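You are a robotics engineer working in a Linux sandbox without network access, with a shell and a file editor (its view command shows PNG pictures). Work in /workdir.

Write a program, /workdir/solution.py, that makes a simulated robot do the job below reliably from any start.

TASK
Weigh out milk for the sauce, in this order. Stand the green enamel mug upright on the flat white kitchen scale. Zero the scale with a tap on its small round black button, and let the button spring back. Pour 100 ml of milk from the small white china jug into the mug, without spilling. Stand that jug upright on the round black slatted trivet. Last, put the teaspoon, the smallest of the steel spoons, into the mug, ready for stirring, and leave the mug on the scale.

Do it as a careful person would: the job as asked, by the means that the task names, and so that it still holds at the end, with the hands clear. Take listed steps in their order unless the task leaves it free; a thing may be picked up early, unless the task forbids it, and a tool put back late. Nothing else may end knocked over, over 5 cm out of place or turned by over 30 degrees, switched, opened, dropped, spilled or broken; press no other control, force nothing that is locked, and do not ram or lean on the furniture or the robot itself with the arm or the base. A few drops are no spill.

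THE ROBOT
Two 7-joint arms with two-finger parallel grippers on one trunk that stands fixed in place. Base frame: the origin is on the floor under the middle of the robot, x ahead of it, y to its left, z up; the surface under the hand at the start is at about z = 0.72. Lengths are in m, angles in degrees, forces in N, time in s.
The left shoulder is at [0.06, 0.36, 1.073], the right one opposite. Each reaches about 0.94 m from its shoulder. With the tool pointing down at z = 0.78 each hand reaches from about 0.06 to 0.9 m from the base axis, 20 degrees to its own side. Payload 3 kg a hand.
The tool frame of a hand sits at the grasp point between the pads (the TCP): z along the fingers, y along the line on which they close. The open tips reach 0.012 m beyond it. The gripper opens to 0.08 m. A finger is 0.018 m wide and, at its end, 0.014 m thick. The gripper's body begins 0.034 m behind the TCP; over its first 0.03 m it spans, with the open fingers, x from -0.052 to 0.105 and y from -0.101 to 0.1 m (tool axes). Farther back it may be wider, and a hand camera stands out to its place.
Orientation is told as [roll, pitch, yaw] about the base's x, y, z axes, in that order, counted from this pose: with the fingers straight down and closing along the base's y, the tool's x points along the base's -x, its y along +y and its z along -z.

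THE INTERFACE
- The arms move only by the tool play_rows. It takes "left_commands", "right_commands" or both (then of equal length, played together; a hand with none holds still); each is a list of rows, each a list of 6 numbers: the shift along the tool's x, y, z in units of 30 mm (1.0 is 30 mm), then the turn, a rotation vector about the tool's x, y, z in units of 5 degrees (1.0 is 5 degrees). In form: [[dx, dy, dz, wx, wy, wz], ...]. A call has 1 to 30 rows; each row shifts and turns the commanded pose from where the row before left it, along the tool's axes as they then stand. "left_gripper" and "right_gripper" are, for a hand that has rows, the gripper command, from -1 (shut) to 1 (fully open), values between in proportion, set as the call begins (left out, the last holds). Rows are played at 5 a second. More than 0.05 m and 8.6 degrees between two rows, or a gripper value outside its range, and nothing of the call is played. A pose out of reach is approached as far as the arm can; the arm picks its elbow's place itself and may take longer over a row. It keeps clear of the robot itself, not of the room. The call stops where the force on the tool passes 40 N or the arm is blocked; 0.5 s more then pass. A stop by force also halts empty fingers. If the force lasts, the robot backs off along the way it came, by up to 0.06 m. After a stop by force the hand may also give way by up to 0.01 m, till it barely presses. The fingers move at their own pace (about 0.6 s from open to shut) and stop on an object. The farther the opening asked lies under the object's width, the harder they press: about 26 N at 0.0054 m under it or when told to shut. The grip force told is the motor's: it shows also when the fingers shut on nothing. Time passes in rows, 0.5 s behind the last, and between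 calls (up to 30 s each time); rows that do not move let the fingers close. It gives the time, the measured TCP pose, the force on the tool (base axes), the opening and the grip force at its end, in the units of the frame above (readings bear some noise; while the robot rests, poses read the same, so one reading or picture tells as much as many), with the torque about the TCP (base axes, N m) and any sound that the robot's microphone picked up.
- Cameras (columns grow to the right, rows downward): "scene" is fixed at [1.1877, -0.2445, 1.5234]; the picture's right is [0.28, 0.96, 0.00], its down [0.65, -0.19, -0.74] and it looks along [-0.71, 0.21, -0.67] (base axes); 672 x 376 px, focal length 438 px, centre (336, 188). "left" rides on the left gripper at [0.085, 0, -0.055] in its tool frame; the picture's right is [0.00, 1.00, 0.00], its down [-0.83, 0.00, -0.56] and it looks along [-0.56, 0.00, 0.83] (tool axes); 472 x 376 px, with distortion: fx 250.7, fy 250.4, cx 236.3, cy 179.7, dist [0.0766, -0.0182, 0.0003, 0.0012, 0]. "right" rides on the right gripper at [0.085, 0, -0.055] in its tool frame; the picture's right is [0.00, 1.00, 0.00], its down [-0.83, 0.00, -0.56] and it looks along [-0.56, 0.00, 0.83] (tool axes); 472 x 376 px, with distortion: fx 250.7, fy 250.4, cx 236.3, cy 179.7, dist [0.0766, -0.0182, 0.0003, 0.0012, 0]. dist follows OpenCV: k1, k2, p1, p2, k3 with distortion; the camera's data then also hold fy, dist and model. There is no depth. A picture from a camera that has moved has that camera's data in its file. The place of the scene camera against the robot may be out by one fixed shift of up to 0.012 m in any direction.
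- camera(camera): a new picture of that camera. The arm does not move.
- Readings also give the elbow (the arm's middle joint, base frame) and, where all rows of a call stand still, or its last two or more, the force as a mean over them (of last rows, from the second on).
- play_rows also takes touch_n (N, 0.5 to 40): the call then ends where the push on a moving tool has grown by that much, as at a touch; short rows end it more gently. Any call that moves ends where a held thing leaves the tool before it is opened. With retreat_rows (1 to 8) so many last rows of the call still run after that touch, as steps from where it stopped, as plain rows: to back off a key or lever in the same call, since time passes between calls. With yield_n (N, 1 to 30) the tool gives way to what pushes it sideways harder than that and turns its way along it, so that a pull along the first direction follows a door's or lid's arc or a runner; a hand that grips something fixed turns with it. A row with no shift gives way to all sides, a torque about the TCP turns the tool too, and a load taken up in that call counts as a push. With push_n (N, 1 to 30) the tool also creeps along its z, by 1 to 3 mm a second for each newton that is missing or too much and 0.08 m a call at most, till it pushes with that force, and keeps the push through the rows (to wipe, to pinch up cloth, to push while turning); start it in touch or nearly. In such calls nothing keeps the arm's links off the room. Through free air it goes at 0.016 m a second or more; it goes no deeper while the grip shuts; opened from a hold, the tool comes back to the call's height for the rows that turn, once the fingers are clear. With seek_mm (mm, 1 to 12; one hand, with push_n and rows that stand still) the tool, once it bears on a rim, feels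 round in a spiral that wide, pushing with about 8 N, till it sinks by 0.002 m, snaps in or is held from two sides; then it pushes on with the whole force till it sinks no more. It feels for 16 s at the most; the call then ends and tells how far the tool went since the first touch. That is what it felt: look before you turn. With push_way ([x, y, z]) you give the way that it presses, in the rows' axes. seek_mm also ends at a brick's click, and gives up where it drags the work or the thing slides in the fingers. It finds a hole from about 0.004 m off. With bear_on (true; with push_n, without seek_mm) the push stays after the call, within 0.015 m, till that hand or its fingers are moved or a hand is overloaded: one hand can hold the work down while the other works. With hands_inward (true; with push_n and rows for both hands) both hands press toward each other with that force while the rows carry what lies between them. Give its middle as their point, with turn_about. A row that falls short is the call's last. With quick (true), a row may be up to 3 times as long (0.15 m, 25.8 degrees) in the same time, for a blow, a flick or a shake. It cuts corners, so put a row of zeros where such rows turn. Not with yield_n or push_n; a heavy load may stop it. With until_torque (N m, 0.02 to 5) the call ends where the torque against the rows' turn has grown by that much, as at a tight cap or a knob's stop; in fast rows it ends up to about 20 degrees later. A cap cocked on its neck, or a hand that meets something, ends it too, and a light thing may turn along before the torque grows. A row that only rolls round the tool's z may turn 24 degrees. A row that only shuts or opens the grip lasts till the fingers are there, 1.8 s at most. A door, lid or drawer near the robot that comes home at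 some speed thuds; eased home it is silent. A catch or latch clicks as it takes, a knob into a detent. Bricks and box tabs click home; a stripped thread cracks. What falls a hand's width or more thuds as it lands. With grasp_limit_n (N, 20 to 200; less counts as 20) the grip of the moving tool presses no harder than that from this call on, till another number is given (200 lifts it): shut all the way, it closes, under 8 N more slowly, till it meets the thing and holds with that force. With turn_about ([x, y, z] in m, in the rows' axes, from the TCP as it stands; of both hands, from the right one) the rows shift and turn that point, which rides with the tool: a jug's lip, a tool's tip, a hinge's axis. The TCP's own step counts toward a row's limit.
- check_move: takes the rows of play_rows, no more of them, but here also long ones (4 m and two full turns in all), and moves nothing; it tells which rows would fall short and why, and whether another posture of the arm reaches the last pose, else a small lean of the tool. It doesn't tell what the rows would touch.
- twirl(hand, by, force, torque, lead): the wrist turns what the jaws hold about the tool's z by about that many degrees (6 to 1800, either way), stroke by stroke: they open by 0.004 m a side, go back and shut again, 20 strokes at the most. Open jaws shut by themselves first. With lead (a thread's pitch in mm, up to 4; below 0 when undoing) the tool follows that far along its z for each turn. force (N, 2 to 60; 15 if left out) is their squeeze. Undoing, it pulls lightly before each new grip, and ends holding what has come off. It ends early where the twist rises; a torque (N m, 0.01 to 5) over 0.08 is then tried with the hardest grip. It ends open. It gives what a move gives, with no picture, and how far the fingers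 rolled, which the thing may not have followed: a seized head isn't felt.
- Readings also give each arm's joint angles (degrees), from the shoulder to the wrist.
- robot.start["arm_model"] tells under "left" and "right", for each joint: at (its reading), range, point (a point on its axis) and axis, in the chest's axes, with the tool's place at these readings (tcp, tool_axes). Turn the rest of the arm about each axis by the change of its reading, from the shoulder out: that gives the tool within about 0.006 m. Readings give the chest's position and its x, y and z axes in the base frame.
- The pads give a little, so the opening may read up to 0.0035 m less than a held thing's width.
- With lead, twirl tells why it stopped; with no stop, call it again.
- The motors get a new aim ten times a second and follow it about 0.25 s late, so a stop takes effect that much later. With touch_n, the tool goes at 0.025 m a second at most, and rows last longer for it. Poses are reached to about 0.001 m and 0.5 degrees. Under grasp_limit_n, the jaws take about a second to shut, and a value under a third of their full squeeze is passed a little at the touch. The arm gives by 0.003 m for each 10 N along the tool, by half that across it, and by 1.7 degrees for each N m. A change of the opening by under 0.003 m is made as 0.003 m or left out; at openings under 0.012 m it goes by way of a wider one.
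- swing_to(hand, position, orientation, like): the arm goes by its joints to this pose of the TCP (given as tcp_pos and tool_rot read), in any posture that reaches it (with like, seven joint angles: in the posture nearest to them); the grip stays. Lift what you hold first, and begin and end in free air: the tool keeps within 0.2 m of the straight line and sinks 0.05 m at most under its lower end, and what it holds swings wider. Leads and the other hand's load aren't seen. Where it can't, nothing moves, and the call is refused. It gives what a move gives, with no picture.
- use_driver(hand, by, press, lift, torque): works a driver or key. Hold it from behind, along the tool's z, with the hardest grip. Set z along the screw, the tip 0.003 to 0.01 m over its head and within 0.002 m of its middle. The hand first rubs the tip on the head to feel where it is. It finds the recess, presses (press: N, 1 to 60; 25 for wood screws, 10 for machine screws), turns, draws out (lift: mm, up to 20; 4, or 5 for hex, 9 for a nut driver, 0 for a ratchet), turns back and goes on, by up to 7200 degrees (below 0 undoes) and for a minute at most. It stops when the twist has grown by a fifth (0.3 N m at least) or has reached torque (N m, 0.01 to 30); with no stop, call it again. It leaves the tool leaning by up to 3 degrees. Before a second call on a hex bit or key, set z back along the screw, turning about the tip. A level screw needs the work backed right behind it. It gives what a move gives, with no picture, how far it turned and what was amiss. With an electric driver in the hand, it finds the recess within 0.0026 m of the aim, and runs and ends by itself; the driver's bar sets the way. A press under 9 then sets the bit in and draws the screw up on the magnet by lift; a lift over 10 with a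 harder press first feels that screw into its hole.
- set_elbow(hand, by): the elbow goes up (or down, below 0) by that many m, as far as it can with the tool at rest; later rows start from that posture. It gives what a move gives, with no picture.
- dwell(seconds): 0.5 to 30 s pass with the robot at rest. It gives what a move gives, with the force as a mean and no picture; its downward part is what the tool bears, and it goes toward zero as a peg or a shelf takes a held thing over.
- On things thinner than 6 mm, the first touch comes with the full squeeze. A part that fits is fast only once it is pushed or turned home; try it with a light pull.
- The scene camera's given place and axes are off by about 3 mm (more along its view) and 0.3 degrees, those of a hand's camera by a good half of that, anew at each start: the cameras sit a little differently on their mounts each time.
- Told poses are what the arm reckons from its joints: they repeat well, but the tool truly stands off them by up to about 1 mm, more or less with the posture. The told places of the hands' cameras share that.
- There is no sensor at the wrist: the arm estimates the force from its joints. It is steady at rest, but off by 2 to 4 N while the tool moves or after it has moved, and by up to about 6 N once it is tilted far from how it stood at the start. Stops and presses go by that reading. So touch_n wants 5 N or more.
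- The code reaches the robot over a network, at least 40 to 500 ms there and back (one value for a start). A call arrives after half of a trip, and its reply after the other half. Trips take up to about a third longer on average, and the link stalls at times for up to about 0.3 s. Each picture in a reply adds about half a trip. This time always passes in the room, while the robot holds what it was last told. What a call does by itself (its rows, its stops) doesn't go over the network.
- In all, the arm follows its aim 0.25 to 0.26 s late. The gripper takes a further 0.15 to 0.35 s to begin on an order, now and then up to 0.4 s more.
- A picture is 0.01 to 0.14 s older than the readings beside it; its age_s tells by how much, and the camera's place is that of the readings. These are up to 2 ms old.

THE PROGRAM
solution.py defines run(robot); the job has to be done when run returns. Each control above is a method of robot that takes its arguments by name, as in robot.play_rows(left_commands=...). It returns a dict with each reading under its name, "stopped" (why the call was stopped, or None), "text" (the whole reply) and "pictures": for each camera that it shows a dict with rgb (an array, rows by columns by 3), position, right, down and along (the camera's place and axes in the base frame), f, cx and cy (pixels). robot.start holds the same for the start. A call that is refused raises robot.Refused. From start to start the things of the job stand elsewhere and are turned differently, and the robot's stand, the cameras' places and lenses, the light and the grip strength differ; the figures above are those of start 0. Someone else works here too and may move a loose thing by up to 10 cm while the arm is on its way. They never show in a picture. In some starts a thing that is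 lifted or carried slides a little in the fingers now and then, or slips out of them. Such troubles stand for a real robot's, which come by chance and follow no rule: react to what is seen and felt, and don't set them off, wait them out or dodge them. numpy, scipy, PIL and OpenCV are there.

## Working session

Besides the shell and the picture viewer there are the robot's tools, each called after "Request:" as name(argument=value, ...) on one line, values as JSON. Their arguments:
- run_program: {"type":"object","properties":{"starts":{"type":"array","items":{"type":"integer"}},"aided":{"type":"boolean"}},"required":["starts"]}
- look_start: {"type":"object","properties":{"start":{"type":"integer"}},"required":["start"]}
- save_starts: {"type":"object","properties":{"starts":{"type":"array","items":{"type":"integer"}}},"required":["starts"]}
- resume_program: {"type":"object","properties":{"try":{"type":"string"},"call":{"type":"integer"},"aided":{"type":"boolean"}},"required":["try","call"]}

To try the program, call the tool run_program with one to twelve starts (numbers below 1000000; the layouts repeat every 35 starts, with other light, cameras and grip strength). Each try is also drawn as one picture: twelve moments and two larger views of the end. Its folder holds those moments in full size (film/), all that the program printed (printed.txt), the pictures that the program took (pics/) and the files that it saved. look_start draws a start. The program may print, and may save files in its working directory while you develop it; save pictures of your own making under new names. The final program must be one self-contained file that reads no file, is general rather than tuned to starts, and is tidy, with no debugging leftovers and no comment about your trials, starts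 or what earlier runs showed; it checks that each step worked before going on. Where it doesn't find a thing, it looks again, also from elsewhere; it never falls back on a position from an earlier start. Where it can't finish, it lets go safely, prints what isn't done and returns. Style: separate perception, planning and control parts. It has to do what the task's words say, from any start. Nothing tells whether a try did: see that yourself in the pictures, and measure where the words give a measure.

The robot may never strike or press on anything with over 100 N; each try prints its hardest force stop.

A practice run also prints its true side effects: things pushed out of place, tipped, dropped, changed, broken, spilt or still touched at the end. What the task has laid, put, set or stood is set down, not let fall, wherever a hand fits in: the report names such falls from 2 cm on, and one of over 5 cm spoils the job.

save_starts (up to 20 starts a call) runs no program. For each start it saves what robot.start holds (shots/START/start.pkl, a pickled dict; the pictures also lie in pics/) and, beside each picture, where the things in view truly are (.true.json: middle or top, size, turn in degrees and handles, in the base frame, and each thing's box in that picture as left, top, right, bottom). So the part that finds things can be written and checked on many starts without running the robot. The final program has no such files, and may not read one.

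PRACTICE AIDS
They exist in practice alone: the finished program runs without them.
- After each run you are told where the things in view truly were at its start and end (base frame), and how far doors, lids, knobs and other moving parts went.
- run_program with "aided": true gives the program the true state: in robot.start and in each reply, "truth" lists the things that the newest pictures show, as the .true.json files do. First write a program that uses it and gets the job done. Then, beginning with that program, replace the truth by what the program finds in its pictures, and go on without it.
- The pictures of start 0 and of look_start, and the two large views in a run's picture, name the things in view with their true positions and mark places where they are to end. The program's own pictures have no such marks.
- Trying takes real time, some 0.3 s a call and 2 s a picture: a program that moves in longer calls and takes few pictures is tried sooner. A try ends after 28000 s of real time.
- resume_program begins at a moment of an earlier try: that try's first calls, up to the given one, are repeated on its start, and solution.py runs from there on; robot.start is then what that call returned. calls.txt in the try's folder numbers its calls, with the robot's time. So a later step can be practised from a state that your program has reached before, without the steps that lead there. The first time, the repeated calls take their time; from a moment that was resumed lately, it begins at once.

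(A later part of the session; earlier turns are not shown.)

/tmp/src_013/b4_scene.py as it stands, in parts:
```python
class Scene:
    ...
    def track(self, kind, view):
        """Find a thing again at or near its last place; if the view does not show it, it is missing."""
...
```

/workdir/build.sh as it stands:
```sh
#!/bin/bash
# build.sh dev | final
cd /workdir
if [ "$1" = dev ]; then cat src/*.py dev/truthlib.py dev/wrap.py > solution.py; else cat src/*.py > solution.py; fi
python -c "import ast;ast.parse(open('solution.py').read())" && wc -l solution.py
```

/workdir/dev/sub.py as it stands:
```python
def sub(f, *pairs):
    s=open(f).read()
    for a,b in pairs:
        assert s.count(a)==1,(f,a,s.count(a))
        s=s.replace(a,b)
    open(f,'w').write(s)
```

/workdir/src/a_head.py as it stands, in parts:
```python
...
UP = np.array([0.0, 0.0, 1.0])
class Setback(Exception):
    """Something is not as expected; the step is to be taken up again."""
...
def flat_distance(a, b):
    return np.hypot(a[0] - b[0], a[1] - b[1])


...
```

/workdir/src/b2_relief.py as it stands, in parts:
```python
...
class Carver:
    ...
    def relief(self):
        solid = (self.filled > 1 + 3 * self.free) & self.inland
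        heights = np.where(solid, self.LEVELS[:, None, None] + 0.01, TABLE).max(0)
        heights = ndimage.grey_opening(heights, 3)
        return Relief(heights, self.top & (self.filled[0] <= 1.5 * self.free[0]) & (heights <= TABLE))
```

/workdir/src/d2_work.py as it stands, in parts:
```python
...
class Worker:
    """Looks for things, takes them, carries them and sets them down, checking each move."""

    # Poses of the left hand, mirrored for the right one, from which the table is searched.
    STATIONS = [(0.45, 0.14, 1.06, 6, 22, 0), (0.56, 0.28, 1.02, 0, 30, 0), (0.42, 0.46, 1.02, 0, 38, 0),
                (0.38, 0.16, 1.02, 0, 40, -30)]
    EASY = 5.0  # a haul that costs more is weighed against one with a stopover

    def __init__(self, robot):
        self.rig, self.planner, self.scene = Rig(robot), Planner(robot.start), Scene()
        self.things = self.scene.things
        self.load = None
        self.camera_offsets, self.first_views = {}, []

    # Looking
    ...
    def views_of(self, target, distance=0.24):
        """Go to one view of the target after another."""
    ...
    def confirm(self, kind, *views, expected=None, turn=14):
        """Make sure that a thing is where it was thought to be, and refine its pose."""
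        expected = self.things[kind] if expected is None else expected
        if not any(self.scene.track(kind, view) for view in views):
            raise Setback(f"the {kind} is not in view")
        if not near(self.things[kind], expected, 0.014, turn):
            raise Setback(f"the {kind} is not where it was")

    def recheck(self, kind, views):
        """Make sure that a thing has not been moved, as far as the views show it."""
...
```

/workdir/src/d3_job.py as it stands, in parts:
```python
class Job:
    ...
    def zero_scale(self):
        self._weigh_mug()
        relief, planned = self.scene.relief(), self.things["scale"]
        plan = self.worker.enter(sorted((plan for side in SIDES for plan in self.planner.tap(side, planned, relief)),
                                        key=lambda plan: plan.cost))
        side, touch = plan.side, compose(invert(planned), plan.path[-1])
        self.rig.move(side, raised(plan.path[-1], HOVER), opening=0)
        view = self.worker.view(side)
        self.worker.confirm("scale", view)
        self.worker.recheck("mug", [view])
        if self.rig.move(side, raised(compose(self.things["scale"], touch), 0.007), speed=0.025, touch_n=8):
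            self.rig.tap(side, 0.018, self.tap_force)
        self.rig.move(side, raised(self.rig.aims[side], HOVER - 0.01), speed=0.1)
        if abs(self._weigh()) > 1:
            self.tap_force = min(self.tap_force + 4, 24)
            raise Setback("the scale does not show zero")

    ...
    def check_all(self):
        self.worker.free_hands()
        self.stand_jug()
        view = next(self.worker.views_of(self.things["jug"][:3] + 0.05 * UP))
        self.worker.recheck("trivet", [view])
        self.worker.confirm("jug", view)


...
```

```bash
cd /workdir; cat dev/sub.py; cat dev/chk.py; cat dev/lg.sh; cd dev; python - <<'E'
from sub import sub
sub("../src/d3_job.py",
("""        relief, planned = self.scene.relief(), self.things["scale"]
""","""        relief, planned, mug = self.scene.relief(), self.things["scale"], self.things["mug"]
"""),
("""        self.worker.recheck("mug", [view])
        if self.rig.move""","""        if self.scene.track("mug", view) and flat_distance(self.things["mug"], mug) > 0.02:
            raise Setback("the mug is not where it was")
        if self.rig.move"""),
("""        view = next(self.worker.views_of(self.things["jug"][:3] + 0.05 * UP))
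        self.worker.recheck("trivet", [view])
        self.worker.confirm("jug", view)
""","""        for view in self.worker.views_of(self.things["jug"][:3] + 0.05 * UP):
            self.worker.recheck("trivet", [view])
            return self.worker.confirm("jug", view)
        raise Setback("the jug cannot be seen")
"""))
sub("../src/d2_work.py",("EASY = 5.0","EASY = 6.5"))
E
grep -h "PLAN" ../runs/013_*/log.txt | grep "\[ *[-0-9. ]*\]$" | awk '{print $5}' | sort -n | uniq -c | tail -30
```

```text
def sub(f, *pairs):
    s=open(f).read()
    for a,b in pairs:
        assert s.count(a)==1,(f,a,s.count(a))
        s=s.replace(a,b)
    open(f,'w').write(s)
"""Short digest of runs: low scores, large errors, stops, slides."""
import sys,re,glob,numpy as np
for pat in sys.argv[1:]:
  for d in sorted(glob.glob(f'/workdir/runs/{pat}*'),key=lambda d:(d.split('_start')[0],int(d.split('_start')[1]))):
    try: L=open(d+'/log.txt').read().splitlines()
    except OSError: print(d,'no log'); continue
    out=[]; reads=[]; hold=None; grips=[]
    for l in L:
        m=re.match(r'\[ *(\d+) +([\d.]+)\] +(.*)',l)
        if not m: continue
        n,t=int(m[1]),m[3]
        if t.startswith('SEE'):
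            k,sc=t.split()[1],float(t.split()[2]); e=re.search(r'err \[([^\]]*)\] \[([^\]]*)\]',t)
            err=np.hypot(*map(float,e[1].split()[:2])) if e else 0; a=abs(float(e[2].split()[2])) if e and k!='trivet' else 0
            if sc<{'mug':.44,'jug':.6,'spoon':.6,'scale':.62,'trivet':.62}[k] or err>7 or a>8: out.append(f'{n}:see {k} {sc} {err:.0f}mm {a:.0f}d')
        elif t.startswith('HOLD'):
            h=re.search(r'\[([^\]]*)\]',t)[1]; k=t.split()[1]
            sc=float(t.split()[2])
            if hold and hold[0]==k and hold[1]!=h and n-hold[2]<12 and sc>{'mug':.36,'jug':.45,'spoon':.5}[k]:
                dd=np.array(h.split(),float)-np.array(hold[1].split(),float); out+=[f'{n}:slid {k} {1000*np.linalg.norm(dd[:3]):.0f}mm {np.abs((dd[3:]+180)%360-180).max():.0f}d']*bool(np.linalg.norm(dd[:3])>0.0007)
            if sc>{'mug':.36,'jug':.45,'spoon':.5}[k] or not hold or hold[0]!=k: hold=(k,h,n)
            else: hold=(k,hold[1],n)
        elif t.startswith('READ'):
            reads.append(t.split()[1])
        elif t.startswith('INPLACE'):
            v=re.search(r'\[([^\]]*)\]',t)[1].split()
            if t.split()[2]=='False' or (t.split()[2]=='True' and (float(v[0])<0.42 or float(v[0])-float(v[1])<0.03)): out.append(f'{n}:inpl {t.split()[1]} {t.split()[2]} {"/".join(v)}')
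        elif 'REFUSED' in t: out.append(f'{n}:refused')
        elif 'STOP' in t and 'touch_n' not in t: out.append(f'{n}:STOP {t.split("STOP")[1][:60]}')
        elif 'sound' in t: out.append(f'{n}:{t[t.index("sound"):][:50]}')
        elif t.startswith('move short') and 'touch_n' not in prev: out.append(f'{n}:short {t[11:60]}')
        elif t.startswith('PLAN') and float(t.split()[2])>9: out.append(f'{n}:cost {t.split()[2]}')
        prev=t
    r=[x for i,x in enumerate(reads) if i==0 or x!=reads[i-1]]
    print(d.split('/')[-1],'READ',','.join(r),'|','; '.join(out))
#!/bin/bash
# lg.sh run from to [pattern]
awk -v a=$2 -v b=$3 '{n=substr($0,2,3)+0; if(n>=a&&n<=b)print}' /workdir/runs/$1/log.txt | grep -v "\] camera" | grep -E "${4:-.}" | sed -E 's/ +/ /g; s/play_rows/P/; s/the commanded pose is now the measured one//' | cut -c1-${W:-190}
      1 0.0
     93 left
     20 right
      2 0.1
     26 0.3
      1 0.4
      4 0.6
     12 0.7
      1 0.8
     25 0.9
      1 1.0
      3 1.1
      1 1.2
      1 1.3
      2 1.7
      1 2.3
      2 2.7
      1 3.7
      2 5.6
      1 6.0
      1 6.6
      1 8.9
      1 11.5
```

```bash
sleep 240; cat /tmp/a.txt
```

```text
0 scale 0.87  1.9   -0 8s | trivet 0.88  1.1    0 1s | mug 0.58  1.8   -0 18s | jug 0.79  0.8    1 14s | spoon 0.77  0.8    1 11s
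2 scale 0.88  2.0   -0 9s | trivet 0.79  0.9    0 1s | mug 0.60  0.3   -1 13s | jug 0.88  0.4   -0 13s | spoon 0.73  2.4    0 10s
3 scale 0.84  5.0   -1 6s | trivet 0.89  0.7    0 1s | mug 0.66  1.9    1 14s | jug 0.81  0.8    1 12s | spoon 0.79  1.1   -0 10s
5 scale 0.92  1.0   -0 7s | trivet 0.64  3.5    0 1s | mug 0.58  1.4    1 9s | jug 0.79  1.2   -1 12s | spoon 0.78  0.9   -0 8s
6 scale 0.93  1.8   -0 8s | trivet 0.63 11.3    0 BAD(true 0.54) 1s | mug 0.66  1.7   -1 10s | jug 0.80  0.9   -1 12s | spoon 0.59  1.4    0 8s
14 scale 0.93  2.6   -0 9s | trivet 0.65 13.5    0 BAD(true 0.51) 1s | mug 0.72  2.6    1 10s | jug 0.74  3.4   -4 11s | spoon 0.83  3.0    0 5s
17 scale 0.91  2.6   -0 6s | trivet 0.83  0.7    0 1s | mug 0.68  2.7    0 10s | jug 0.85  1.5   -0 11s | spoon 0.75  3.3   -1 8s
```

```bash
cd /workdir; ./build.sh dev
```

```text
1978 solution.py
```

Request:
run_program(starts=[37,38,40,41,43,50,52,55,58,60,62,68], aided=true)

```text
start 37: the program ran to its end; ended at 469 s after 270 calls; force stops 0; side effects: none; picture: runs/014_start37/film.png
truly, at the start (base frame, m): enamel mug middle [0.412, 0.072, 0.76], turned 117.0 degrees; kitchen scale pan top [0.743, 0.145, 0.738], turned -90.0 degrees; kitchen scale tare button middle [0.639, 0.09, 0.739], slid to -0.0 (shut 0.0, open 0.002); milk jug middle [0.367, -0.09, 0.77], turned -114.0 degrees; trivet top [0.447, -0.326, 0.738], turned 138.0 degrees; teaspoon middle [0.399, 0.33, 0.727], turned 122.0 degrees; groundnut bowl middle [0.675, -0.05, 0.754], turned 180.0 degrees; trivet middle [0.447, -0.326, 0.729], turned 138.0 degrees; ladle middle [0.76, 0.4, 0.764], turned 180.0 degrees; salt dish middle [0.785, -0.22, 0.743], turned 180.0 degrees
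truly, at the end (base frame, m): enamel mug middle [0.725, 0.157, 0.778], turned 123.0 degrees; kitchen scale pan top [0.743, 0.145, 0.738], turned -90.0 degrees; kitchen scale tare button middle [0.639, 0.09, 0.739], slid to -0.0 (shut 0.0, open 0.002); milk jug middle [0.465, -0.324, 0.788], turned 0.0 degrees; teaspoon middle [0.739, 0.134, 0.793], turned 120.0 degrees; trivet middle [0.447, -0.326, 0.729], turned 138.0 degrees
truly, parts that move: kitchen scale tare button slides from 0 (shut) to 2 (open) mm: -0 at the start, -0 to -0 on the way, -0 at the end; dial turns from 0 (shut) to 355 (open) degrees: 0 at the start, 0 to 0 on the way, 0 at the end
[96] Trying again: the mug is not under the jug.
left: [] milk 102 t 468.7 calls 270 cpu 96

start 38: the program ran to its end; ended at 494 s after 247 calls; force stops 0; side effects: none; picture: runs/014_start38/film.png
truly, at the start (base frame, m): enamel mug middle [0.507, 0.169, 0.76], turned -43.0 degrees; kitchen scale pan top [0.843, 0.045, 0.738], turned -90.0 degrees; kitchen scale tare button middle [0.739, -0.01, 0.739], slid to -0.0 (shut 0.0, open 0.002); milk jug middle [0.548, -0.136, 0.77], turned -133.0 degrees; trivet top [0.561, -0.372, 0.738], turned -139.0 degrees; teaspoon middle [0.595, 0.276, 0.727], turned -172.0 degrees; trivet middle [0.561, -0.372, 0.729], turned -139.0 degrees; groundnut bowl middle [0.775, -0.15, 0.754], turned 180.0 degrees
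truly, at the end (base frame, m): enamel mug middle [0.812, 0.068, 0.778], turned 102.0 degrees; kitchen scale pan top [0.843, 0.045, 0.738], turned -90.0 degrees; kitchen scale tare button middle [0.739, -0.01, 0.739], slid to -0.0 (shut 0.0, open 0.002); milk jug middle [0.579, -0.371, 0.788], turned 0.0 degrees; teaspoon middle [0.828, 0.053, 0.794], turned -178.0 degrees
truly, parts that move: kitchen scale tare button slides from 0 (shut) to 2 (open) mm: -0 at the start, -0 to -0 on the way, -0 at the end; dial turns from 0 (shut) to 355 (open) degrees: 0 at the start, 0 to 0 on the way, 0 at the end; left table drawer slides from 0 (shut) to 320 (open) mm: 0 at the start, 0 to 0 on the way, 0 at the end; right table drawer slides from 0 (shut) to 320 (open) mm: -0 at the start, -0 to -0 on the way, -0 at the end
[185] Trying again: the spoon slipped out.
left: [] milk 101 t 493.6 calls 247 cpu 156

start 40: the program ran to its end; ended at 682 s after 313 calls; force stops 0; side effects: none; picture: runs/014_start40/film.png
truly, at the start (base frame, m): enamel mug middle [0.365, 0.213, 0.76], turned 144.0 degrees; kitchen scale pan top [0.643, 0.145, 0.738], turned -90.0 degrees; kitchen scale tare button middle [0.539, 0.09, 0.739], slid to -0.0 (shut 0.0, open 0.002); milk jug middle [0.492, -0.208, 0.77], turned 19.0 degrees; trivet top [0.391, -0.453, 0.738], turned 115.0 degrees; teaspoon middle [0.462, 0.369, 0.727], turned -93.0 degrees; ladle middle [0.66, 0.4, 0.764], turned 180.0 degrees; serving spoon middle [0.66, 0.3, 0.731], turned 180.0 degrees; groundnut bowl middle [0.575, -0.05, 0.754], turned 180.0 degrees; kitchen scale middle [0.625, 0.145, 0.729], turned -90.0 degrees; salt dish middle [0.685, -0.22, 0.743], turned 180.0 degrees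; mortar middle [0.725, -0.075, 0.765], turned 180.0 degrees; bowl of boiled managu middle [0.655, -0.4, 0.76], turned 180.0 degrees; utensil crock middle [0.9, 0.27, 0.8], turned 180.0 degrees; pestle middle [0.775, 0.13, 0.739], turned -85.0 degrees
truly, at the end (base frame, m): enamel mug middle [0.624, 0.155, 0.778], turned 122.0 degrees; kitchen scale pan top [0.643, 0.145, 0.738], turned -90.0 degrees; kitchen scale tare button middle [0.539, 0.09, 0.739], slid to -0.0 (shut 0.0, open 0.002); milk jug middle [0.406, -0.454, 0.788], turned -20.0 degrees; trivet top [0.391, -0.453, 0.738], turned 115.0 degrees; teaspoon middle [0.645, 0.143, 0.796], turned -173.0 degrees; trivet middle [0.391, -0.453, 0.729], turned 115.0 degrees; ladle middle [0.663, 0.392, 0.764], turned -177.0 degrees
truly, parts that move: kitchen scale tare button slides from 0 (shut) to 2 (open) mm: -0 at the start, -0 to -0 on the way, -0 at the end; dial turns from 0 (shut) to 355 (open) degrees: 0 at the start, 0 to 0 on the way, 0 at the end; left table drawer slides from 0 (shut) to 320 (open) mm: 0 at the start, 0 to 0 on the way, 0 at the end; front left ring knob turns from 0 (shut) to 160 (open) degrees: 0 at the start, 0 to 0 on the way, 0 at the end; back left ring knob turns from 0 (shut) to 160 (open) degrees: 0 at the start, 0 to 0 on the way, 0 at the end
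[192] Trying again: the fingers missed the spoon.
[210] Trying again: the fingers missed the spoon.
[228] Trying again: the fingers missed the spoon.
[246] Trying again: the fingers missed the spoon.
left: [] milk 103 t 682.0 calls 313 cpu 203

start 41: the program ran to its end; ended at 583 s after 294 calls; force stops 0; side effects: none; picture: runs/014_start41/film.png
truly, at the start (base frame, m): enamel mug middle [0.266, 0.133, 0.76], turned -99.0 degrees; kitchen scale pan top [0.643, 0.195, 0.738], turned -90.0 degrees; kitchen scale tare button middle [0.539, 0.14, 0.739], slid to -0.0 (shut 0.0, open 0.002); milk jug middle [0.413, 0.049, 0.77], turned -94.0 degrees; trivet top [0.38, -0.248, 0.738], turned -176.0 degrees; teaspoon middle [0.274, 0.546, 0.727], turned 74.0 degrees; mortar middle [0.725, -0.025, 0.765], turned 180.0 degrees; groundnut bowl middle [0.575, 0.0, 0.754], turned 180.0 degrees; salt dish middle [0.685, -0.17, 0.743], turned 180.0 degrees; pestle middle [0.775, 0.18, 0.739], turned -85.0 degrees; kitchen scale middle [0.625, 0.195, 0.729], turned -90.0 degrees; ladle middle [0.66, 0.45, 0.764], turned 180.0 degrees; serving spoon middle [0.66, 0.35, 0.731], turned 180.0 degrees
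truly, at the end (base frame, m): enamel mug middle [0.626, 0.209, 0.778], turned 122.0 degrees; kitchen scale pan top [0.643, 0.195, 0.738], turned -90.0 degrees; kitchen scale tare button middle [0.539, 0.14, 0.739], slid to -0.0 (shut 0.0, open 0.002); milk jug middle [0.394, -0.259, 0.788], turned -40.0 degrees; trivet top [0.38, -0.248, 0.738], turned -176.0 degrees; teaspoon middle [0.279, 0.323, 0.728], turned -5.0 degrees; ladle middle [0.66, 0.45, 0.764], turned 180.0 degrees; trivet middle [0.38, -0.248, 0.729], turned -176.0 degrees; front left ring knob middle [0.567, -0.605, 0.767], turned to 0.0 degrees (shut 0.0, open 160.0)
truly, parts that move: kitchen scale tare button slides from 0 (shut) to 2 (open) mm: -0 at the start, -0 to -0 on the way, -0 at the end; front left ring knob turns from 0 (shut) to 160 (open) degrees: 0 at the start, 0 to 0 on the way, 0 at the end; dial turns from 0 (shut) to 355 (open) degrees: 0 at the start, 0 to 0 on the way, 0 at the end
[214] Trying again: the spoon slipped out.
[246] Trying again: the spoon slipped out.
[264] Trying again: the hand did not get to the spoon.
[278] Trying again: the hand did not get to the spoon.
[292] Trying again: the hand did not get to the spoon.
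[292] Stopped: it went wrong too often. Not done: put the teaspoon into the mug; see that all is in place.
left: ['put the teaspoon into the mug', 'see that all is in place'] milk 102 t 583.2 calls 294 cpu 147

start 43: the program ran to its end; ended at 620 s after 282 calls; force stops 0; side effects: none; picture: runs/014_start43/film.png
truly, at the start (base frame, m): enamel mug middle [0.492, 0.074, 0.76], turned 74.0 degrees; kitchen scale pan top [0.843, 0.045, 0.738], turned -90.0 degrees; kitchen scale tare button middle [0.739, -0.01, 0.739], slid to -0.0 (shut 0.0, open 0.002); milk jug middle [0.582, -0.145, 0.77], turned -112.0 degrees; trivet top [0.509, -0.458, 0.738], turned 116.0 degrees; teaspoon middle [0.555, 0.336, 0.727], turned 156.0 degrees; groundnut bowl middle [0.775, -0.15, 0.754], turned 180.0 degrees; trivet middle [0.509, -0.458, 0.729], turned 116.0 degrees; salt dish middle [0.885, -0.32, 0.743], turned 180.0 degrees; mortar middle [0.925, -0.175, 0.765], turned 180.0 degrees; ladle middle [0.86, 0.3, 0.764], turned 180.0 degrees; bowl of boiled managu middle [0.855, -0.5, 0.76], turned 180.0 degrees; serving spoon middle [0.86, 0.2, 0.731], turned 180.0 degrees
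truly, at the end (base frame, m): enamel mug middle [0.809, 0.067, 0.778], turned 123.0 degrees; kitchen scale pan top [0.843, 0.045, 0.738], turned -90.0 degrees; kitchen scale tare button middle [0.739, -0.01, 0.739], slid to -0.0 (shut 0.0, open 0.002); milk jug middle [0.52, -0.461, 0.788], turned -20.0 degrees; teaspoon middle [0.827, 0.046, 0.793], turned 141.0 degrees; trivet middle [0.509, -0.458, 0.729], turned 116.0 degrees
truly, parts that move: kitchen scale tare button slides from 0 (shut) to 2 (open) mm: -0 at the start, -0 to -0 on the way, -0 at the end; dial turns from 0 (shut) to 355 (open) degrees: 0 at the start, 0 to 0 on the way, 0 at the end; front left ring knob turns from 0 (shut) to 160 (open) degrees: 0 at the start, 0 to 0 on the way, 0 at the end; left table drawer slides from 0 (shut) to 320 (open) mm: 0 at the start, 0 to 0 on the way, 0 at the end; right table drawer slides from 0 (shut) to 320 (open) mm: -0 at the start, -0 to -0 on the way, -0 at the end
[17] Trying again: the mug is not where it was.
[62] Trying again: the mug is not where it was.
left: [] milk 102 t 619.8 calls 282 cpu 159

start 50: the program ran to its end; ended at 536 s after 250 calls; force stops 0; side effects: none; picture: runs/014_start50/film.png
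truly, at the start (base frame, m): enamel mug middle [0.348, 0.216, 0.76], turned -93.0 degrees; kitchen scale pan top [0.693, 0.195, 0.738], turned -90.0 degrees; kitchen scale tare button middle [0.589, 0.14, 0.739], slid to -0.0 (shut 0.0, open 0.002); milk jug middle [0.372, -0.246, 0.77], turned -76.0 degrees; trivet top [0.484, -0.43, 0.738], turned 7.0 degrees; teaspoon middle [0.326, 0.473, 0.727], turned 82.0 degrees; ladle middle [0.71, 0.45, 0.764], turned 180.0 degrees; serving spoon middle [0.71, 0.35, 0.731], turned 180.0 degrees; groundnut bowl middle [0.625, 0.0, 0.754], turned 180.0 degrees; kitchen scale middle [0.675, 0.195, 0.729], turned -90.0 degrees; mortar middle [0.775, -0.025, 0.765], turned 180.0 degrees; salt dish middle [0.735, -0.17, 0.743], turned 180.0 degrees
truly, at the end (base frame, m): enamel mug middle [0.68, 0.206, 0.778], turned 122.0 degrees; kitchen scale pan top [0.693, 0.195, 0.738], turned -90.0 degrees; kitchen scale tare button middle [0.589, 0.14, 0.739], slid to -0.0 (shut 0.0, open 0.002); milk jug middle [0.481, -0.447, 0.788], turned -100.0 degrees; teaspoon middle [0.687, 0.208, 0.794], turned -80.0 degrees; trivet middle [0.484, -0.43, 0.729], turned 7.0 degrees
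truly, parts that move: kitchen scale tare button slides from 0 (shut) to 2 (open) mm: -0 at the start, -0 to -0 on the way, -0 at the end; dial turns from 0 (shut) to 355 (open) degrees: 0 at the start, 0 to 0 on the way, 0 at the end; front left ring knob turns from 0 (shut) to 160 (open) degrees: 0 at the start, 0 to 0 on the way, 0 at the end; back left ring knob turns from 0 (shut) to 160 (open) degrees: 0 at the start, 0 to 0 on the way, 0 at the end
[17] Trying again: the mug is not in view.
left: [] milk 103 t 536.2 calls 250 cpu 113

start 52: the program ran to its end; ended at 481 s after 345 calls; force stops 0; side effects: none; picture: runs/014_start52/film.png
truly, at the start (base frame, m): enamel mug middle [0.378, 0.078, 0.76], turned -83.0 degrees; kitchen scale pan top [0.643, 0.095, 0.738], turned -90.0 degrees; kitchen scale tare button middle [0.539, 0.04, 0.739], slid to -0.0 (shut 0.0, open 0.002); milk jug middle [0.347, -0.165, 0.77], turned 80.0 degrees; trivet top [0.408, -0.505, 0.738], turned -70.0 degrees; teaspoon middle [0.375, 0.417, 0.727], turned -7.0 degrees; groundnut bowl middle [0.575, -0.1, 0.754], turned 180.0 degrees; ladle middle [0.66, 0.35, 0.764], turned 180.0 degrees; serving spoon middle [0.66, 0.25, 0.731], turned 180.0 degrees; kitchen scale middle [0.625, 0.095, 0.729], turned -90.0 degrees; salt dish middle [0.685, -0.27, 0.743], turned 180.0 degrees; mortar middle [0.725, -0.125, 0.765], turned 180.0 degrees; bowl of boiled managu middle [0.655, -0.45, 0.76], turned 180.0 degrees; trivet middle [0.408, -0.505, 0.729], turned -70.0 degrees
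truly, at the end (base frame, m): enamel mug middle [0.631, 0.105, 0.778], turned 117.0 degrees; kitchen scale pan top [0.643, 0.095, 0.738], turned -90.0 degrees; kitchen scale tare button middle [0.539, 0.04, 0.739], slid to -0.0 (shut 0.0, open 0.002); milk jug middle [0.425, -0.513, 0.788], turned -20.0 degrees; trivet top [0.408, -0.505, 0.738], turned -70.0 degrees; teaspoon middle [0.357, 0.363, 0.727], turned -9.0 degrees; trivet middle [0.408, -0.505, 0.729], turned -70.0 degrees
truly, parts that move: kitchen scale tare button slides from 0 (shut) to 2 (open) mm: -0 at the start, -0 to -0 on the way, -0 at the end; dial turns from 0 (shut) to 355 (open) degrees: 0 at the start, 0 to 0 on the way, 0 at the end; front left ring knob turns from 0 (shut) to 160 (open) degrees: 0 at the start, 0 to 0 on the way, 0 at the end
[210] Trying again: the spoon slipped out.
[246] Trying again: the arms find no way there.
[280] Trying again: the hand did not get to the spoon.
[312] Trying again: the hand did not get to the spoon.
[345] Trying again: the arms find no way there.
[345] Stopped: it went wrong too often. Not done: put the teaspoon into the mug; see that all is in place.
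left: ['put the teaspoon into the mug', 'see that all is in place'] milk 102 t 478.8 calls 345 cpu 109

start 55: the program ran to its end; ended at 428 s after 232 calls; force stops 0; side effects: none; picture: runs/014_start55/film.png
truly, at the start (base frame, m): enamel mug middle [0.415, 0.244, 0.76], turned 168.0 degrees; kitchen scale pan top [0.793, 0.095, 0.738], turned -90.0 degrees; kitchen scale tare button middle [0.689, 0.04, 0.739], slid to -0.0 (shut 0.0, open 0.002); milk jug middle [0.707, -0.256, 0.77], turned -89.0 degrees; trivet top [0.454, -0.417, 0.738], turned -3.0 degrees; teaspoon middle [0.487, 0.358, 0.727], turned 155.0 degrees; groundnut bowl middle [0.725, -0.1, 0.754], turned 180.0 degrees; ladle middle [0.81, 0.35, 0.764], turned 180.0 degrees; serving spoon middle [0.81, 0.25, 0.731], turned 180.0 degrees
truly, at the end (base frame, m): enamel mug middle [0.773, 0.116, 0.778], turned 111.0 degrees; kitchen scale pan top [0.793, 0.095, 0.738], turned -90.0 degrees; kitchen scale tare button middle [0.689, 0.04, 0.739], slid to -0.0 (shut 0.0, open 0.002); milk jug middle [0.469, -0.415, 0.788], turned 0.0 degrees; teaspoon middle [0.79, 0.098, 0.794], turned 161.0 degrees; trivet middle [0.454, -0.417, 0.729], turned -3.0 degrees
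truly, parts that move: kitchen scale tare button slides from 0 (shut) to 2 (open) mm: -0 at the start, -0 to -0 on the way, -0 at the end; dial turns from 0 (shut) to 355 (open) degrees: 0 at the start, 0 to 0 on the way, 0 at the end
left: [] milk 103 t 428.3 calls 232 cpu 97

start 58: the program ran to its end; ended at 518 s after 268 calls; force stops 0; side effects: none; picture: runs/014_start58/film.png
truly, at the start (base frame, m): enamel mug middle [0.383, 0.238, 0.76], turned 105.0 degrees; kitchen scale pan top [0.643, 0.195, 0.738], turned -90.0 degrees; kitchen scale tare button middle [0.539, 0.14, 0.739], slid to -0.0 (shut 0.0, open 0.002); milk jug middle [0.428, -0.22, 0.77], turned 161.0 degrees; trivet top [0.385, -0.414, 0.738], turned 38.0 degrees; teaspoon middle [0.378, 0.458, 0.727], turned 5.0 degrees; ladle middle [0.66, 0.45, 0.764], turned 180.0 degrees; serving spoon middle [0.66, 0.35, 0.731], turned 180.0 degrees; kitchen scale middle [0.625, 0.195, 0.729], turned -90.0 degrees; groundnut bowl middle [0.575, 0.0, 0.754], turned 180.0 degrees; pestle middle [0.775, 0.18, 0.739], turned -85.0 degrees
truly, at the end (base frame, m): enamel mug middle [0.632, 0.211, 0.778], turned 115.0 degrees; kitchen scale pan top [0.643, 0.195, 0.738], turned -90.0 degrees; kitchen scale tare button middle [0.539, 0.14, 0.739], slid to -0.0 (shut 0.0, open 0.002); milk jug middle [0.392, -0.431, 0.788], turned -60.0 degrees; trivet top [0.385, -0.414, 0.738], turned 38.0 degrees; teaspoon middle [0.636, 0.209, 0.794], turned -80.0 degrees; trivet middle [0.385, -0.414, 0.729], turned 38.0 degrees; ladle middle [0.66, 0.45, 0.764], turned 180.0 degrees
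truly, parts that move: kitchen scale tare button slides from 0 (shut) to 2 (open) mm: -0 at the start, -0 to -0 on the way, -0 at the end; front left ring knob turns from 0 (shut) to 160 (open) degrees: 0 at the start, 0 to 0 on the way, 0 at the end; dial turns from 0 (shut) to 355 (open) degrees: 0 at the start, 0 to 0 on the way, 0 at the end
[218] Trying again: the spoon slipped out.
left: [] milk 103 t 518.2 calls 268 cpu 117

start 60: the program ran to its end; ended at 699 s after 361 calls; force stops 0; side effects: none; picture: runs/014_start60/film.png
truly, at the start (base frame, m): enamel mug middle [0.344, 0.096, 0.76], turned -29.0 degrees; kitchen scale pan top [0.643, 0.195, 0.738], turned -90.0 degrees; kitchen scale tare button middle [0.539, 0.14, 0.739], slid to -0.0 (shut 0.0, open 0.002); milk jug middle [0.294, -0.169, 0.77], turned -168.0 degrees; trivet top [0.318, -0.333, 0.738], turned -178.0 degrees; teaspoon middle [0.288, 0.536, 0.727], turned 0.0 degrees; ladle middle [0.66, 0.45, 0.764], turned 180.0 degrees; serving spoon middle [0.66, 0.35, 0.731], turned 180.0 degrees; groundnut bowl middle [0.575, 0.0, 0.754], turned 180.0 degrees; kitchen scale middle [0.625, 0.195, 0.729], turned -90.0 degrees; salt dish middle [0.685, -0.17, 0.743], turned 180.0 degrees; mortar middle [0.725, -0.025, 0.765], turned 180.0 degrees; bowl of boiled managu middle [0.655, -0.35, 0.76], turned 180.0 degrees
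truly, at the end (base frame, m): enamel mug middle [0.631, 0.208, 0.778], turned 117.0 degrees; kitchen scale pan top [0.643, 0.195, 0.738], turned -90.0 degrees; kitchen scale tare button middle [0.539, 0.14, 0.739], slid to -0.0 (shut 0.0, open 0.002); milk jug middle [0.669, -0.33, 0.803], turned 20.0 degrees; trivet top [0.318, -0.333, 0.738], turned -178.0 degrees; teaspoon middle [0.631, 0.205, 0.794], turned -60.0 degrees; trivet middle [0.318, -0.333, 0.729], turned -178.0 degrees; ladle middle [0.66, 0.45, 0.764], turned 180.0 degrees
truly, parts that move: kitchen scale tare button slides from 0 (shut) to 2 (open) mm: -0 at the start, -0 to -0 on the way, -0 at the end; front left ring knob turns from 0 (shut) to 160 (open) degrees: 0 at the start, 0 to 0 on the way, 0 at the end; dial turns from 0 (shut) to 355 (open) degrees: 0 at the start, 0 to 0 on the way, 0 at the end
[66] Trying again: the mug is not in view.
[103] Trying again: the mug is not in view.
[115] Trying again: the mug is not in view.
[240] Trying again: the trivet is not where it was.
[323] Trying again: the trivet is not where it was.
[324] Trying again: the jug is not in view.
[361] Stopped: cannot find the jug. Not done: see that all is in place.
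left: ['see that all is in place'] milk 101 t 698.9 calls 361 cpu 214

start 62: the program ran to its end; ended at 425 s after 230 calls; force stops 0; side effects: none; picture: runs/014_start62/film.png
truly, at the start (base frame, m): enamel mug middle [0.489, 0.116, 0.76], turned -142.0 degrees; kitchen scale pan top [0.843, 0.145, 0.738], turned -90.0 degrees; kitchen scale tare button middle [0.739, 0.09, 0.739], slid to -0.0 (shut 0.0, open 0.002); milk jug middle [0.459, -0.219, 0.77], turned 58.0 degrees; trivet top [0.583, -0.476, 0.738], turned -18.0 degrees; teaspoon middle [0.528, 0.484, 0.727], turned 142.0 degrees; groundnut bowl middle [0.775, -0.05, 0.754], turned 180.0 degrees; salt dish middle [0.885, -0.22, 0.743], turned 180.0 degrees; mortar middle [0.925, -0.075, 0.765], turned 180.0 degrees; ladle middle [0.86, 0.4, 0.764], turned 180.0 degrees; serving spoon middle [0.86, 0.3, 0.731], turned 180.0 degrees; bowl of boiled managu middle [0.855, -0.4, 0.76], turned 180.0 degrees
truly, at the end (base frame, m): enamel mug middle [0.814, 0.164, 0.778], turned 122.0 degrees; kitchen scale pan top [0.843, 0.145, 0.738], turned -90.0 degrees; kitchen scale tare button middle [0.739, 0.09, 0.739], slid to -0.0 (shut 0.0, open 0.002); milk jug middle [0.596, -0.475, 0.788], turned 0.0 degrees; teaspoon middle [0.832, 0.142, 0.794], turned 140.0 degrees
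truly, parts that move: kitchen scale tare button slides from 0 (shut) to 2 (open) mm: -0 at the start, -0 to -0 on the way, -0 at the end; dial turns from 0 (shut) to 355 (open) degrees: 0 at the start, 0 to 0 on the way, 0 at the end; left table drawer slides from 0 (shut) to 320 (open) mm: 0 at the start, 0 to 0 on the way, 0 at the end; front left ring knob turns from 0 (shut) to 160 (open) degrees: 0 at the start, 0 to 0 on the way, 0 at the end; right table drawer slides from 0 (shut) to 320 (open) mm: -0 at the start, -0 to -0 on the way, -0 at the end
left: [] milk 103 t 424.6 calls 230 cpu 87

start 68: the program ran to its end; ended at 531 s after 222 calls; force stops 0; side effects: none; picture: runs/014_start68/film.png
truly, at the start (base frame, m): enamel mug middle [0.518, 0.165, 0.76], turned -43.0 degrees; kitchen scale pan top [0.743, 0.145, 0.738], turned -90.0 degrees; kitchen scale tare button middle [0.639, 0.09, 0.739], slid to -0.0 (shut 0.0, open 0.002); milk jug middle [0.488, 0.003, 0.77], turned -42.0 degrees; trivet top [0.495, -0.332, 0.738], turned -76.0 degrees; teaspoon middle [0.362, 0.42, 0.727], turned -63.0 degrees; groundnut bowl middle [0.675, -0.05, 0.754], turned 180.0 degrees; salt dish middle [0.785, -0.22, 0.743], turned 180.0 degrees; mortar middle [0.825, -0.075, 0.765], turned 180.0 degrees; trivet middle [0.495, -0.332, 0.729], turned -76.0 degrees; bowl of boiled managu middle [0.755, -0.4, 0.76], turned 180.0 degrees; ladle middle [0.76, 0.4, 0.764], turned 180.0 degrees; serving spoon middle [0.76, 0.3, 0.731], turned 180.0 degrees
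truly, at the end (base frame, m): enamel mug middle [0.73, 0.159, 0.778], turned 122.0 degrees; kitchen scale pan top [0.743, 0.145, 0.738], turned -90.0 degrees; kitchen scale tare button middle [0.639, 0.09, 0.739], slid to -0.0 (shut 0.0, open 0.002); milk jug middle [0.511, -0.328, 0.788], turned 0.0 degrees; teaspoon middle [0.743, 0.158, 0.794], turned -120.0 degrees; trivet middle [0.495, -0.332, 0.729], turned -76.0 degrees
truly, parts that move: kitchen scale tare button slides from 0 (shut) to 2 (open) mm: -0 at the start, -0 to -0 on the way, -0 at the end; dial turns from 0 (shut) to 355 (open) degrees: 0 at the start, 0 to 0 on the way, 0 at the end; front left ring knob turns from 0 (shut) to 160 (open) degrees: 0 at the start, 0 to 0 on the way, 0 at the end
[176] Trying again: the spoon is not in view.
left: [] milk 102 t 530.3 calls 222 cpu 135
```

```bash
cd /workdir/dev; python chk.py 014 | cut -c1-1100; cat /tmp/a.txt | tail -3
```

```text
014_start37 READ 140,0,2,10,21,34,48,63,78,90,96,99,101,102,126 | 44:see mug 0.23 1mm 4d; 94:inpl mug False 0.15/0.56/0.48
014_start38 READ 140,0,2,11,23,35,49,64,80,91,97,99,101,125 | 41:see mug 0.39 2mm 8d; 180:slid spoon 17mm 2d; 181:STOP  stopped in row 1 (left hand): the held thing left the tool;; 181:short [ 0.0002 -0.0004 -0.0927  0.2     0.1     0.0454]
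014_start40 READ None,140,None,140,None,0,None,0,3,13,24,37,51,67,82,92,97,100,102,103,None,103,None,103,None,103,None,103,None,103,None,127 | 55:see mug 0.31 3mm 51d; 184:cost 16.4; 202:cost 16.4; 220:cost 16.4; 238:cost 17.2; 256:cost 13.9
014_start41 READ None,140,None,140,None,0,None,0,2,11,23,35,49,65,81,90,95,99,101,102,None,102,None,102,None,102,None,102,None,102 | 12:see spoon 0.46 1mm 0d; 18:see spoon 0.47 1mm 1d; 37:slid mug 2mm 2d; 39:slid mug 5mm 2d; 71:see mug 0.27 3mm 85d; 210:STOP  stopped in row 6 (left hand): the held thing left the tool;; 210:short [-0.0015  0.0001 -0.0024 -0.3     0.      0.4919]; 239:slid spoon 14mm 6d; 242:STOP  stopped in row 18 (left hand): the held thing left the tool; 242:short [ 0.0155  0.2486  0.0294  0.1     2.6344 60.1   ]; 263:short [ 0.0001  0.0002  0.1203 -0.1     0.     -0.2416]; 277:short [ 0.0002 -0.0003  0.133   0.2     0.      0.081 ]; 291:short [-0.0007  0.0001  0.1334 -0.2    -0.1     0.0265]
014_start43 READ 140,0,3,13,24,38,52,66,82,94,98,100,101,102,126 | 17:see mug 0.52 7mm 162d; 21:see mug 0.56 3mm 160d; 23:see mug 0.67 4mm 157d; 39:see mug 0.54 2mm 157d; 43:see mug 0.61 1mm 156d; 45:see mug 0.67 1mm 158d; 117:see mug 0.27 1mm 2d
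014_start50 READ None,140,None,140,None,0,None,0,4,15,26,39,53,69,86,94,98,102,103,None,103,None,127 | 17:see mug 0.33 1mm 42d; 64:see scale 0.57 1mm 0d; 64:see mug 0.34 1mm 1d; 212:refused
014_start52 READ None,140,None,140,None,0,None,0,2,10,20,34,47,63,78,88,94,98,101,102,None,102,None,102,None,102,None,102,None,102 | 61:see mug 0.4 1mm 3d; 206:STOP  stopped in row 7 (left hand): the held thing left the tool;; 206:short [ 0.0602  0.3347  0.0701 -0.2    -0.2    -5.4   ]; 229:refused; 230:refused; 231:refused; 232:refused; 233:refused; 234:refused; 235:refused; 236:refused; 237:refused; 238:refused; 239:refused; 240:refused; 241:refused; 242:refused; 243:refused; 244:refused; 245:refused; 246:refused; 260:refused; 261:refused; 262:refused; 263:refused; 264:refused; 265:refused; 266:refused; 267:refused; 268:refused; 269:refused; 270:refused; 271:refused; 272:refused; 273:refused; 274:refused; 275:refused; 276:refused; 277:refused; 279:short [-0.0072 -0.0212  0.1215  0.1     0.1     0.1241]; 292:refused; 293:refused; 294:refused; 295:refused; 296:refused; 297:refused; 298:refused; 299:refused; 300:refused; 301:refused; 302:refused; 303:refused; 304:refused; 305:refused; 306:refused; 307:refused; 308:refused; 309:refused; 311:short [-0.0072 -0.0212  0.1209 -0.1    -0.1  
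014_start55 READ 140,0,7,19,31,45,60,77,87,95,99,101,103,127 | 43:see scale 0.58 1mm 0d; 43:see mug 0.28 2mm 1d; 103:slid jug 4mm 2d; 152:slid jug 4mm 2d; 212:slid spoon 5mm 6d
014_start58 READ None,140,None,140,None,0,None,0,5,16,27,42,56,70,86,94,99,102,103,None,103,None,103,None,127 | 53:see mug 0.4 3mm 0d; 102:slid jug 2mm 1d; 187:slid spoon 6mm 23d; 214:STOP  stopped in row 12 (left hand): the held thing left the tool; 214:short [  -0.0553   -0.0308   -0.0103    0.1       8.7  
014_start60 READ None,140,None,140,None,0,None,0,2,11,21,34,48,64,79,89,95,100,101,None,101,None,126 | 12:see trivet 0.81 368mm 0d; 12:see spoon 0.55 3mm 1d; 18:see spoon 0.55 3mm 1d; 24:see spoon 0.58 3mm 1d; 30:see spoon 0.58 2mm 1d; 66:see mug 0.2 177mm 29d; 83:see mug 0.2 3mm 104d; 103:see mug 0.15 12mm 10d; 115:see mug 0.22 173mm 32d; 239:inpl trivet False 0.19/0.84/0.56; 240:inpl trivet False -0.06/0.64/0.64; 240:see trivet 0.61 336mm 0d; 240:see trivet 0.63 327mm 0d; 247:inpl trivet False 0.5/0.75/0.57; 253:see jug 0.49 4mm 1d; 265:cost 9.3; 323:inpl trivet False 0.43/0.85/1.; 323:see trivet 0.68 347mm 0d; 324:see jug 0.36 18mm 1d; 325:see jug 0.36 18mm 1d; 329:see jug 0.43 6mm 19d; 333:see jug 0.42 20mm 4d; 343:see jug 0.34 16mm 28d; 349:see jug 0.36 18mm 30d; 355:see jug 0.36 18mm 30d; 361:see jug 0.36 18mm 30d
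014_start62 READ None,140,None,140,0,None,0,3,13,24,38,52,68,82,93,97,99,101,103,None,103,None,127 | 52:see mug 0.34 1mm 120d
014_start68 READ 140,0,4,15,26,40,55,70,88,95,98,101,102,126 | 44:see mug 0.21 5mm 2d; 176:see spoon 0.48 24mm 179d
20 scale 0.87  1.5   -0 6s | trivet 0.79  0.9    0 1s | mug 0.63  1.6   -1 14s | jug 0.58  0.8    2 11s | spoon 0.78  1.6    1 9s
22 scale 0.92  3.0   -0 7s | trivet 0.78  0.9    0 1s | mug 0.69  2.8    1 12s | jug 0.87  1.8    1 44s | spoon 0.79  3.2    0 54s
27 scale 0.85  4.2   -0 49s | trivet 0.84  3.9    0 5s | mug 0.65  1.6    2 100s | jug 0.76  1.8   -1 38s | spoon 0.74  3.0    2 10s
```

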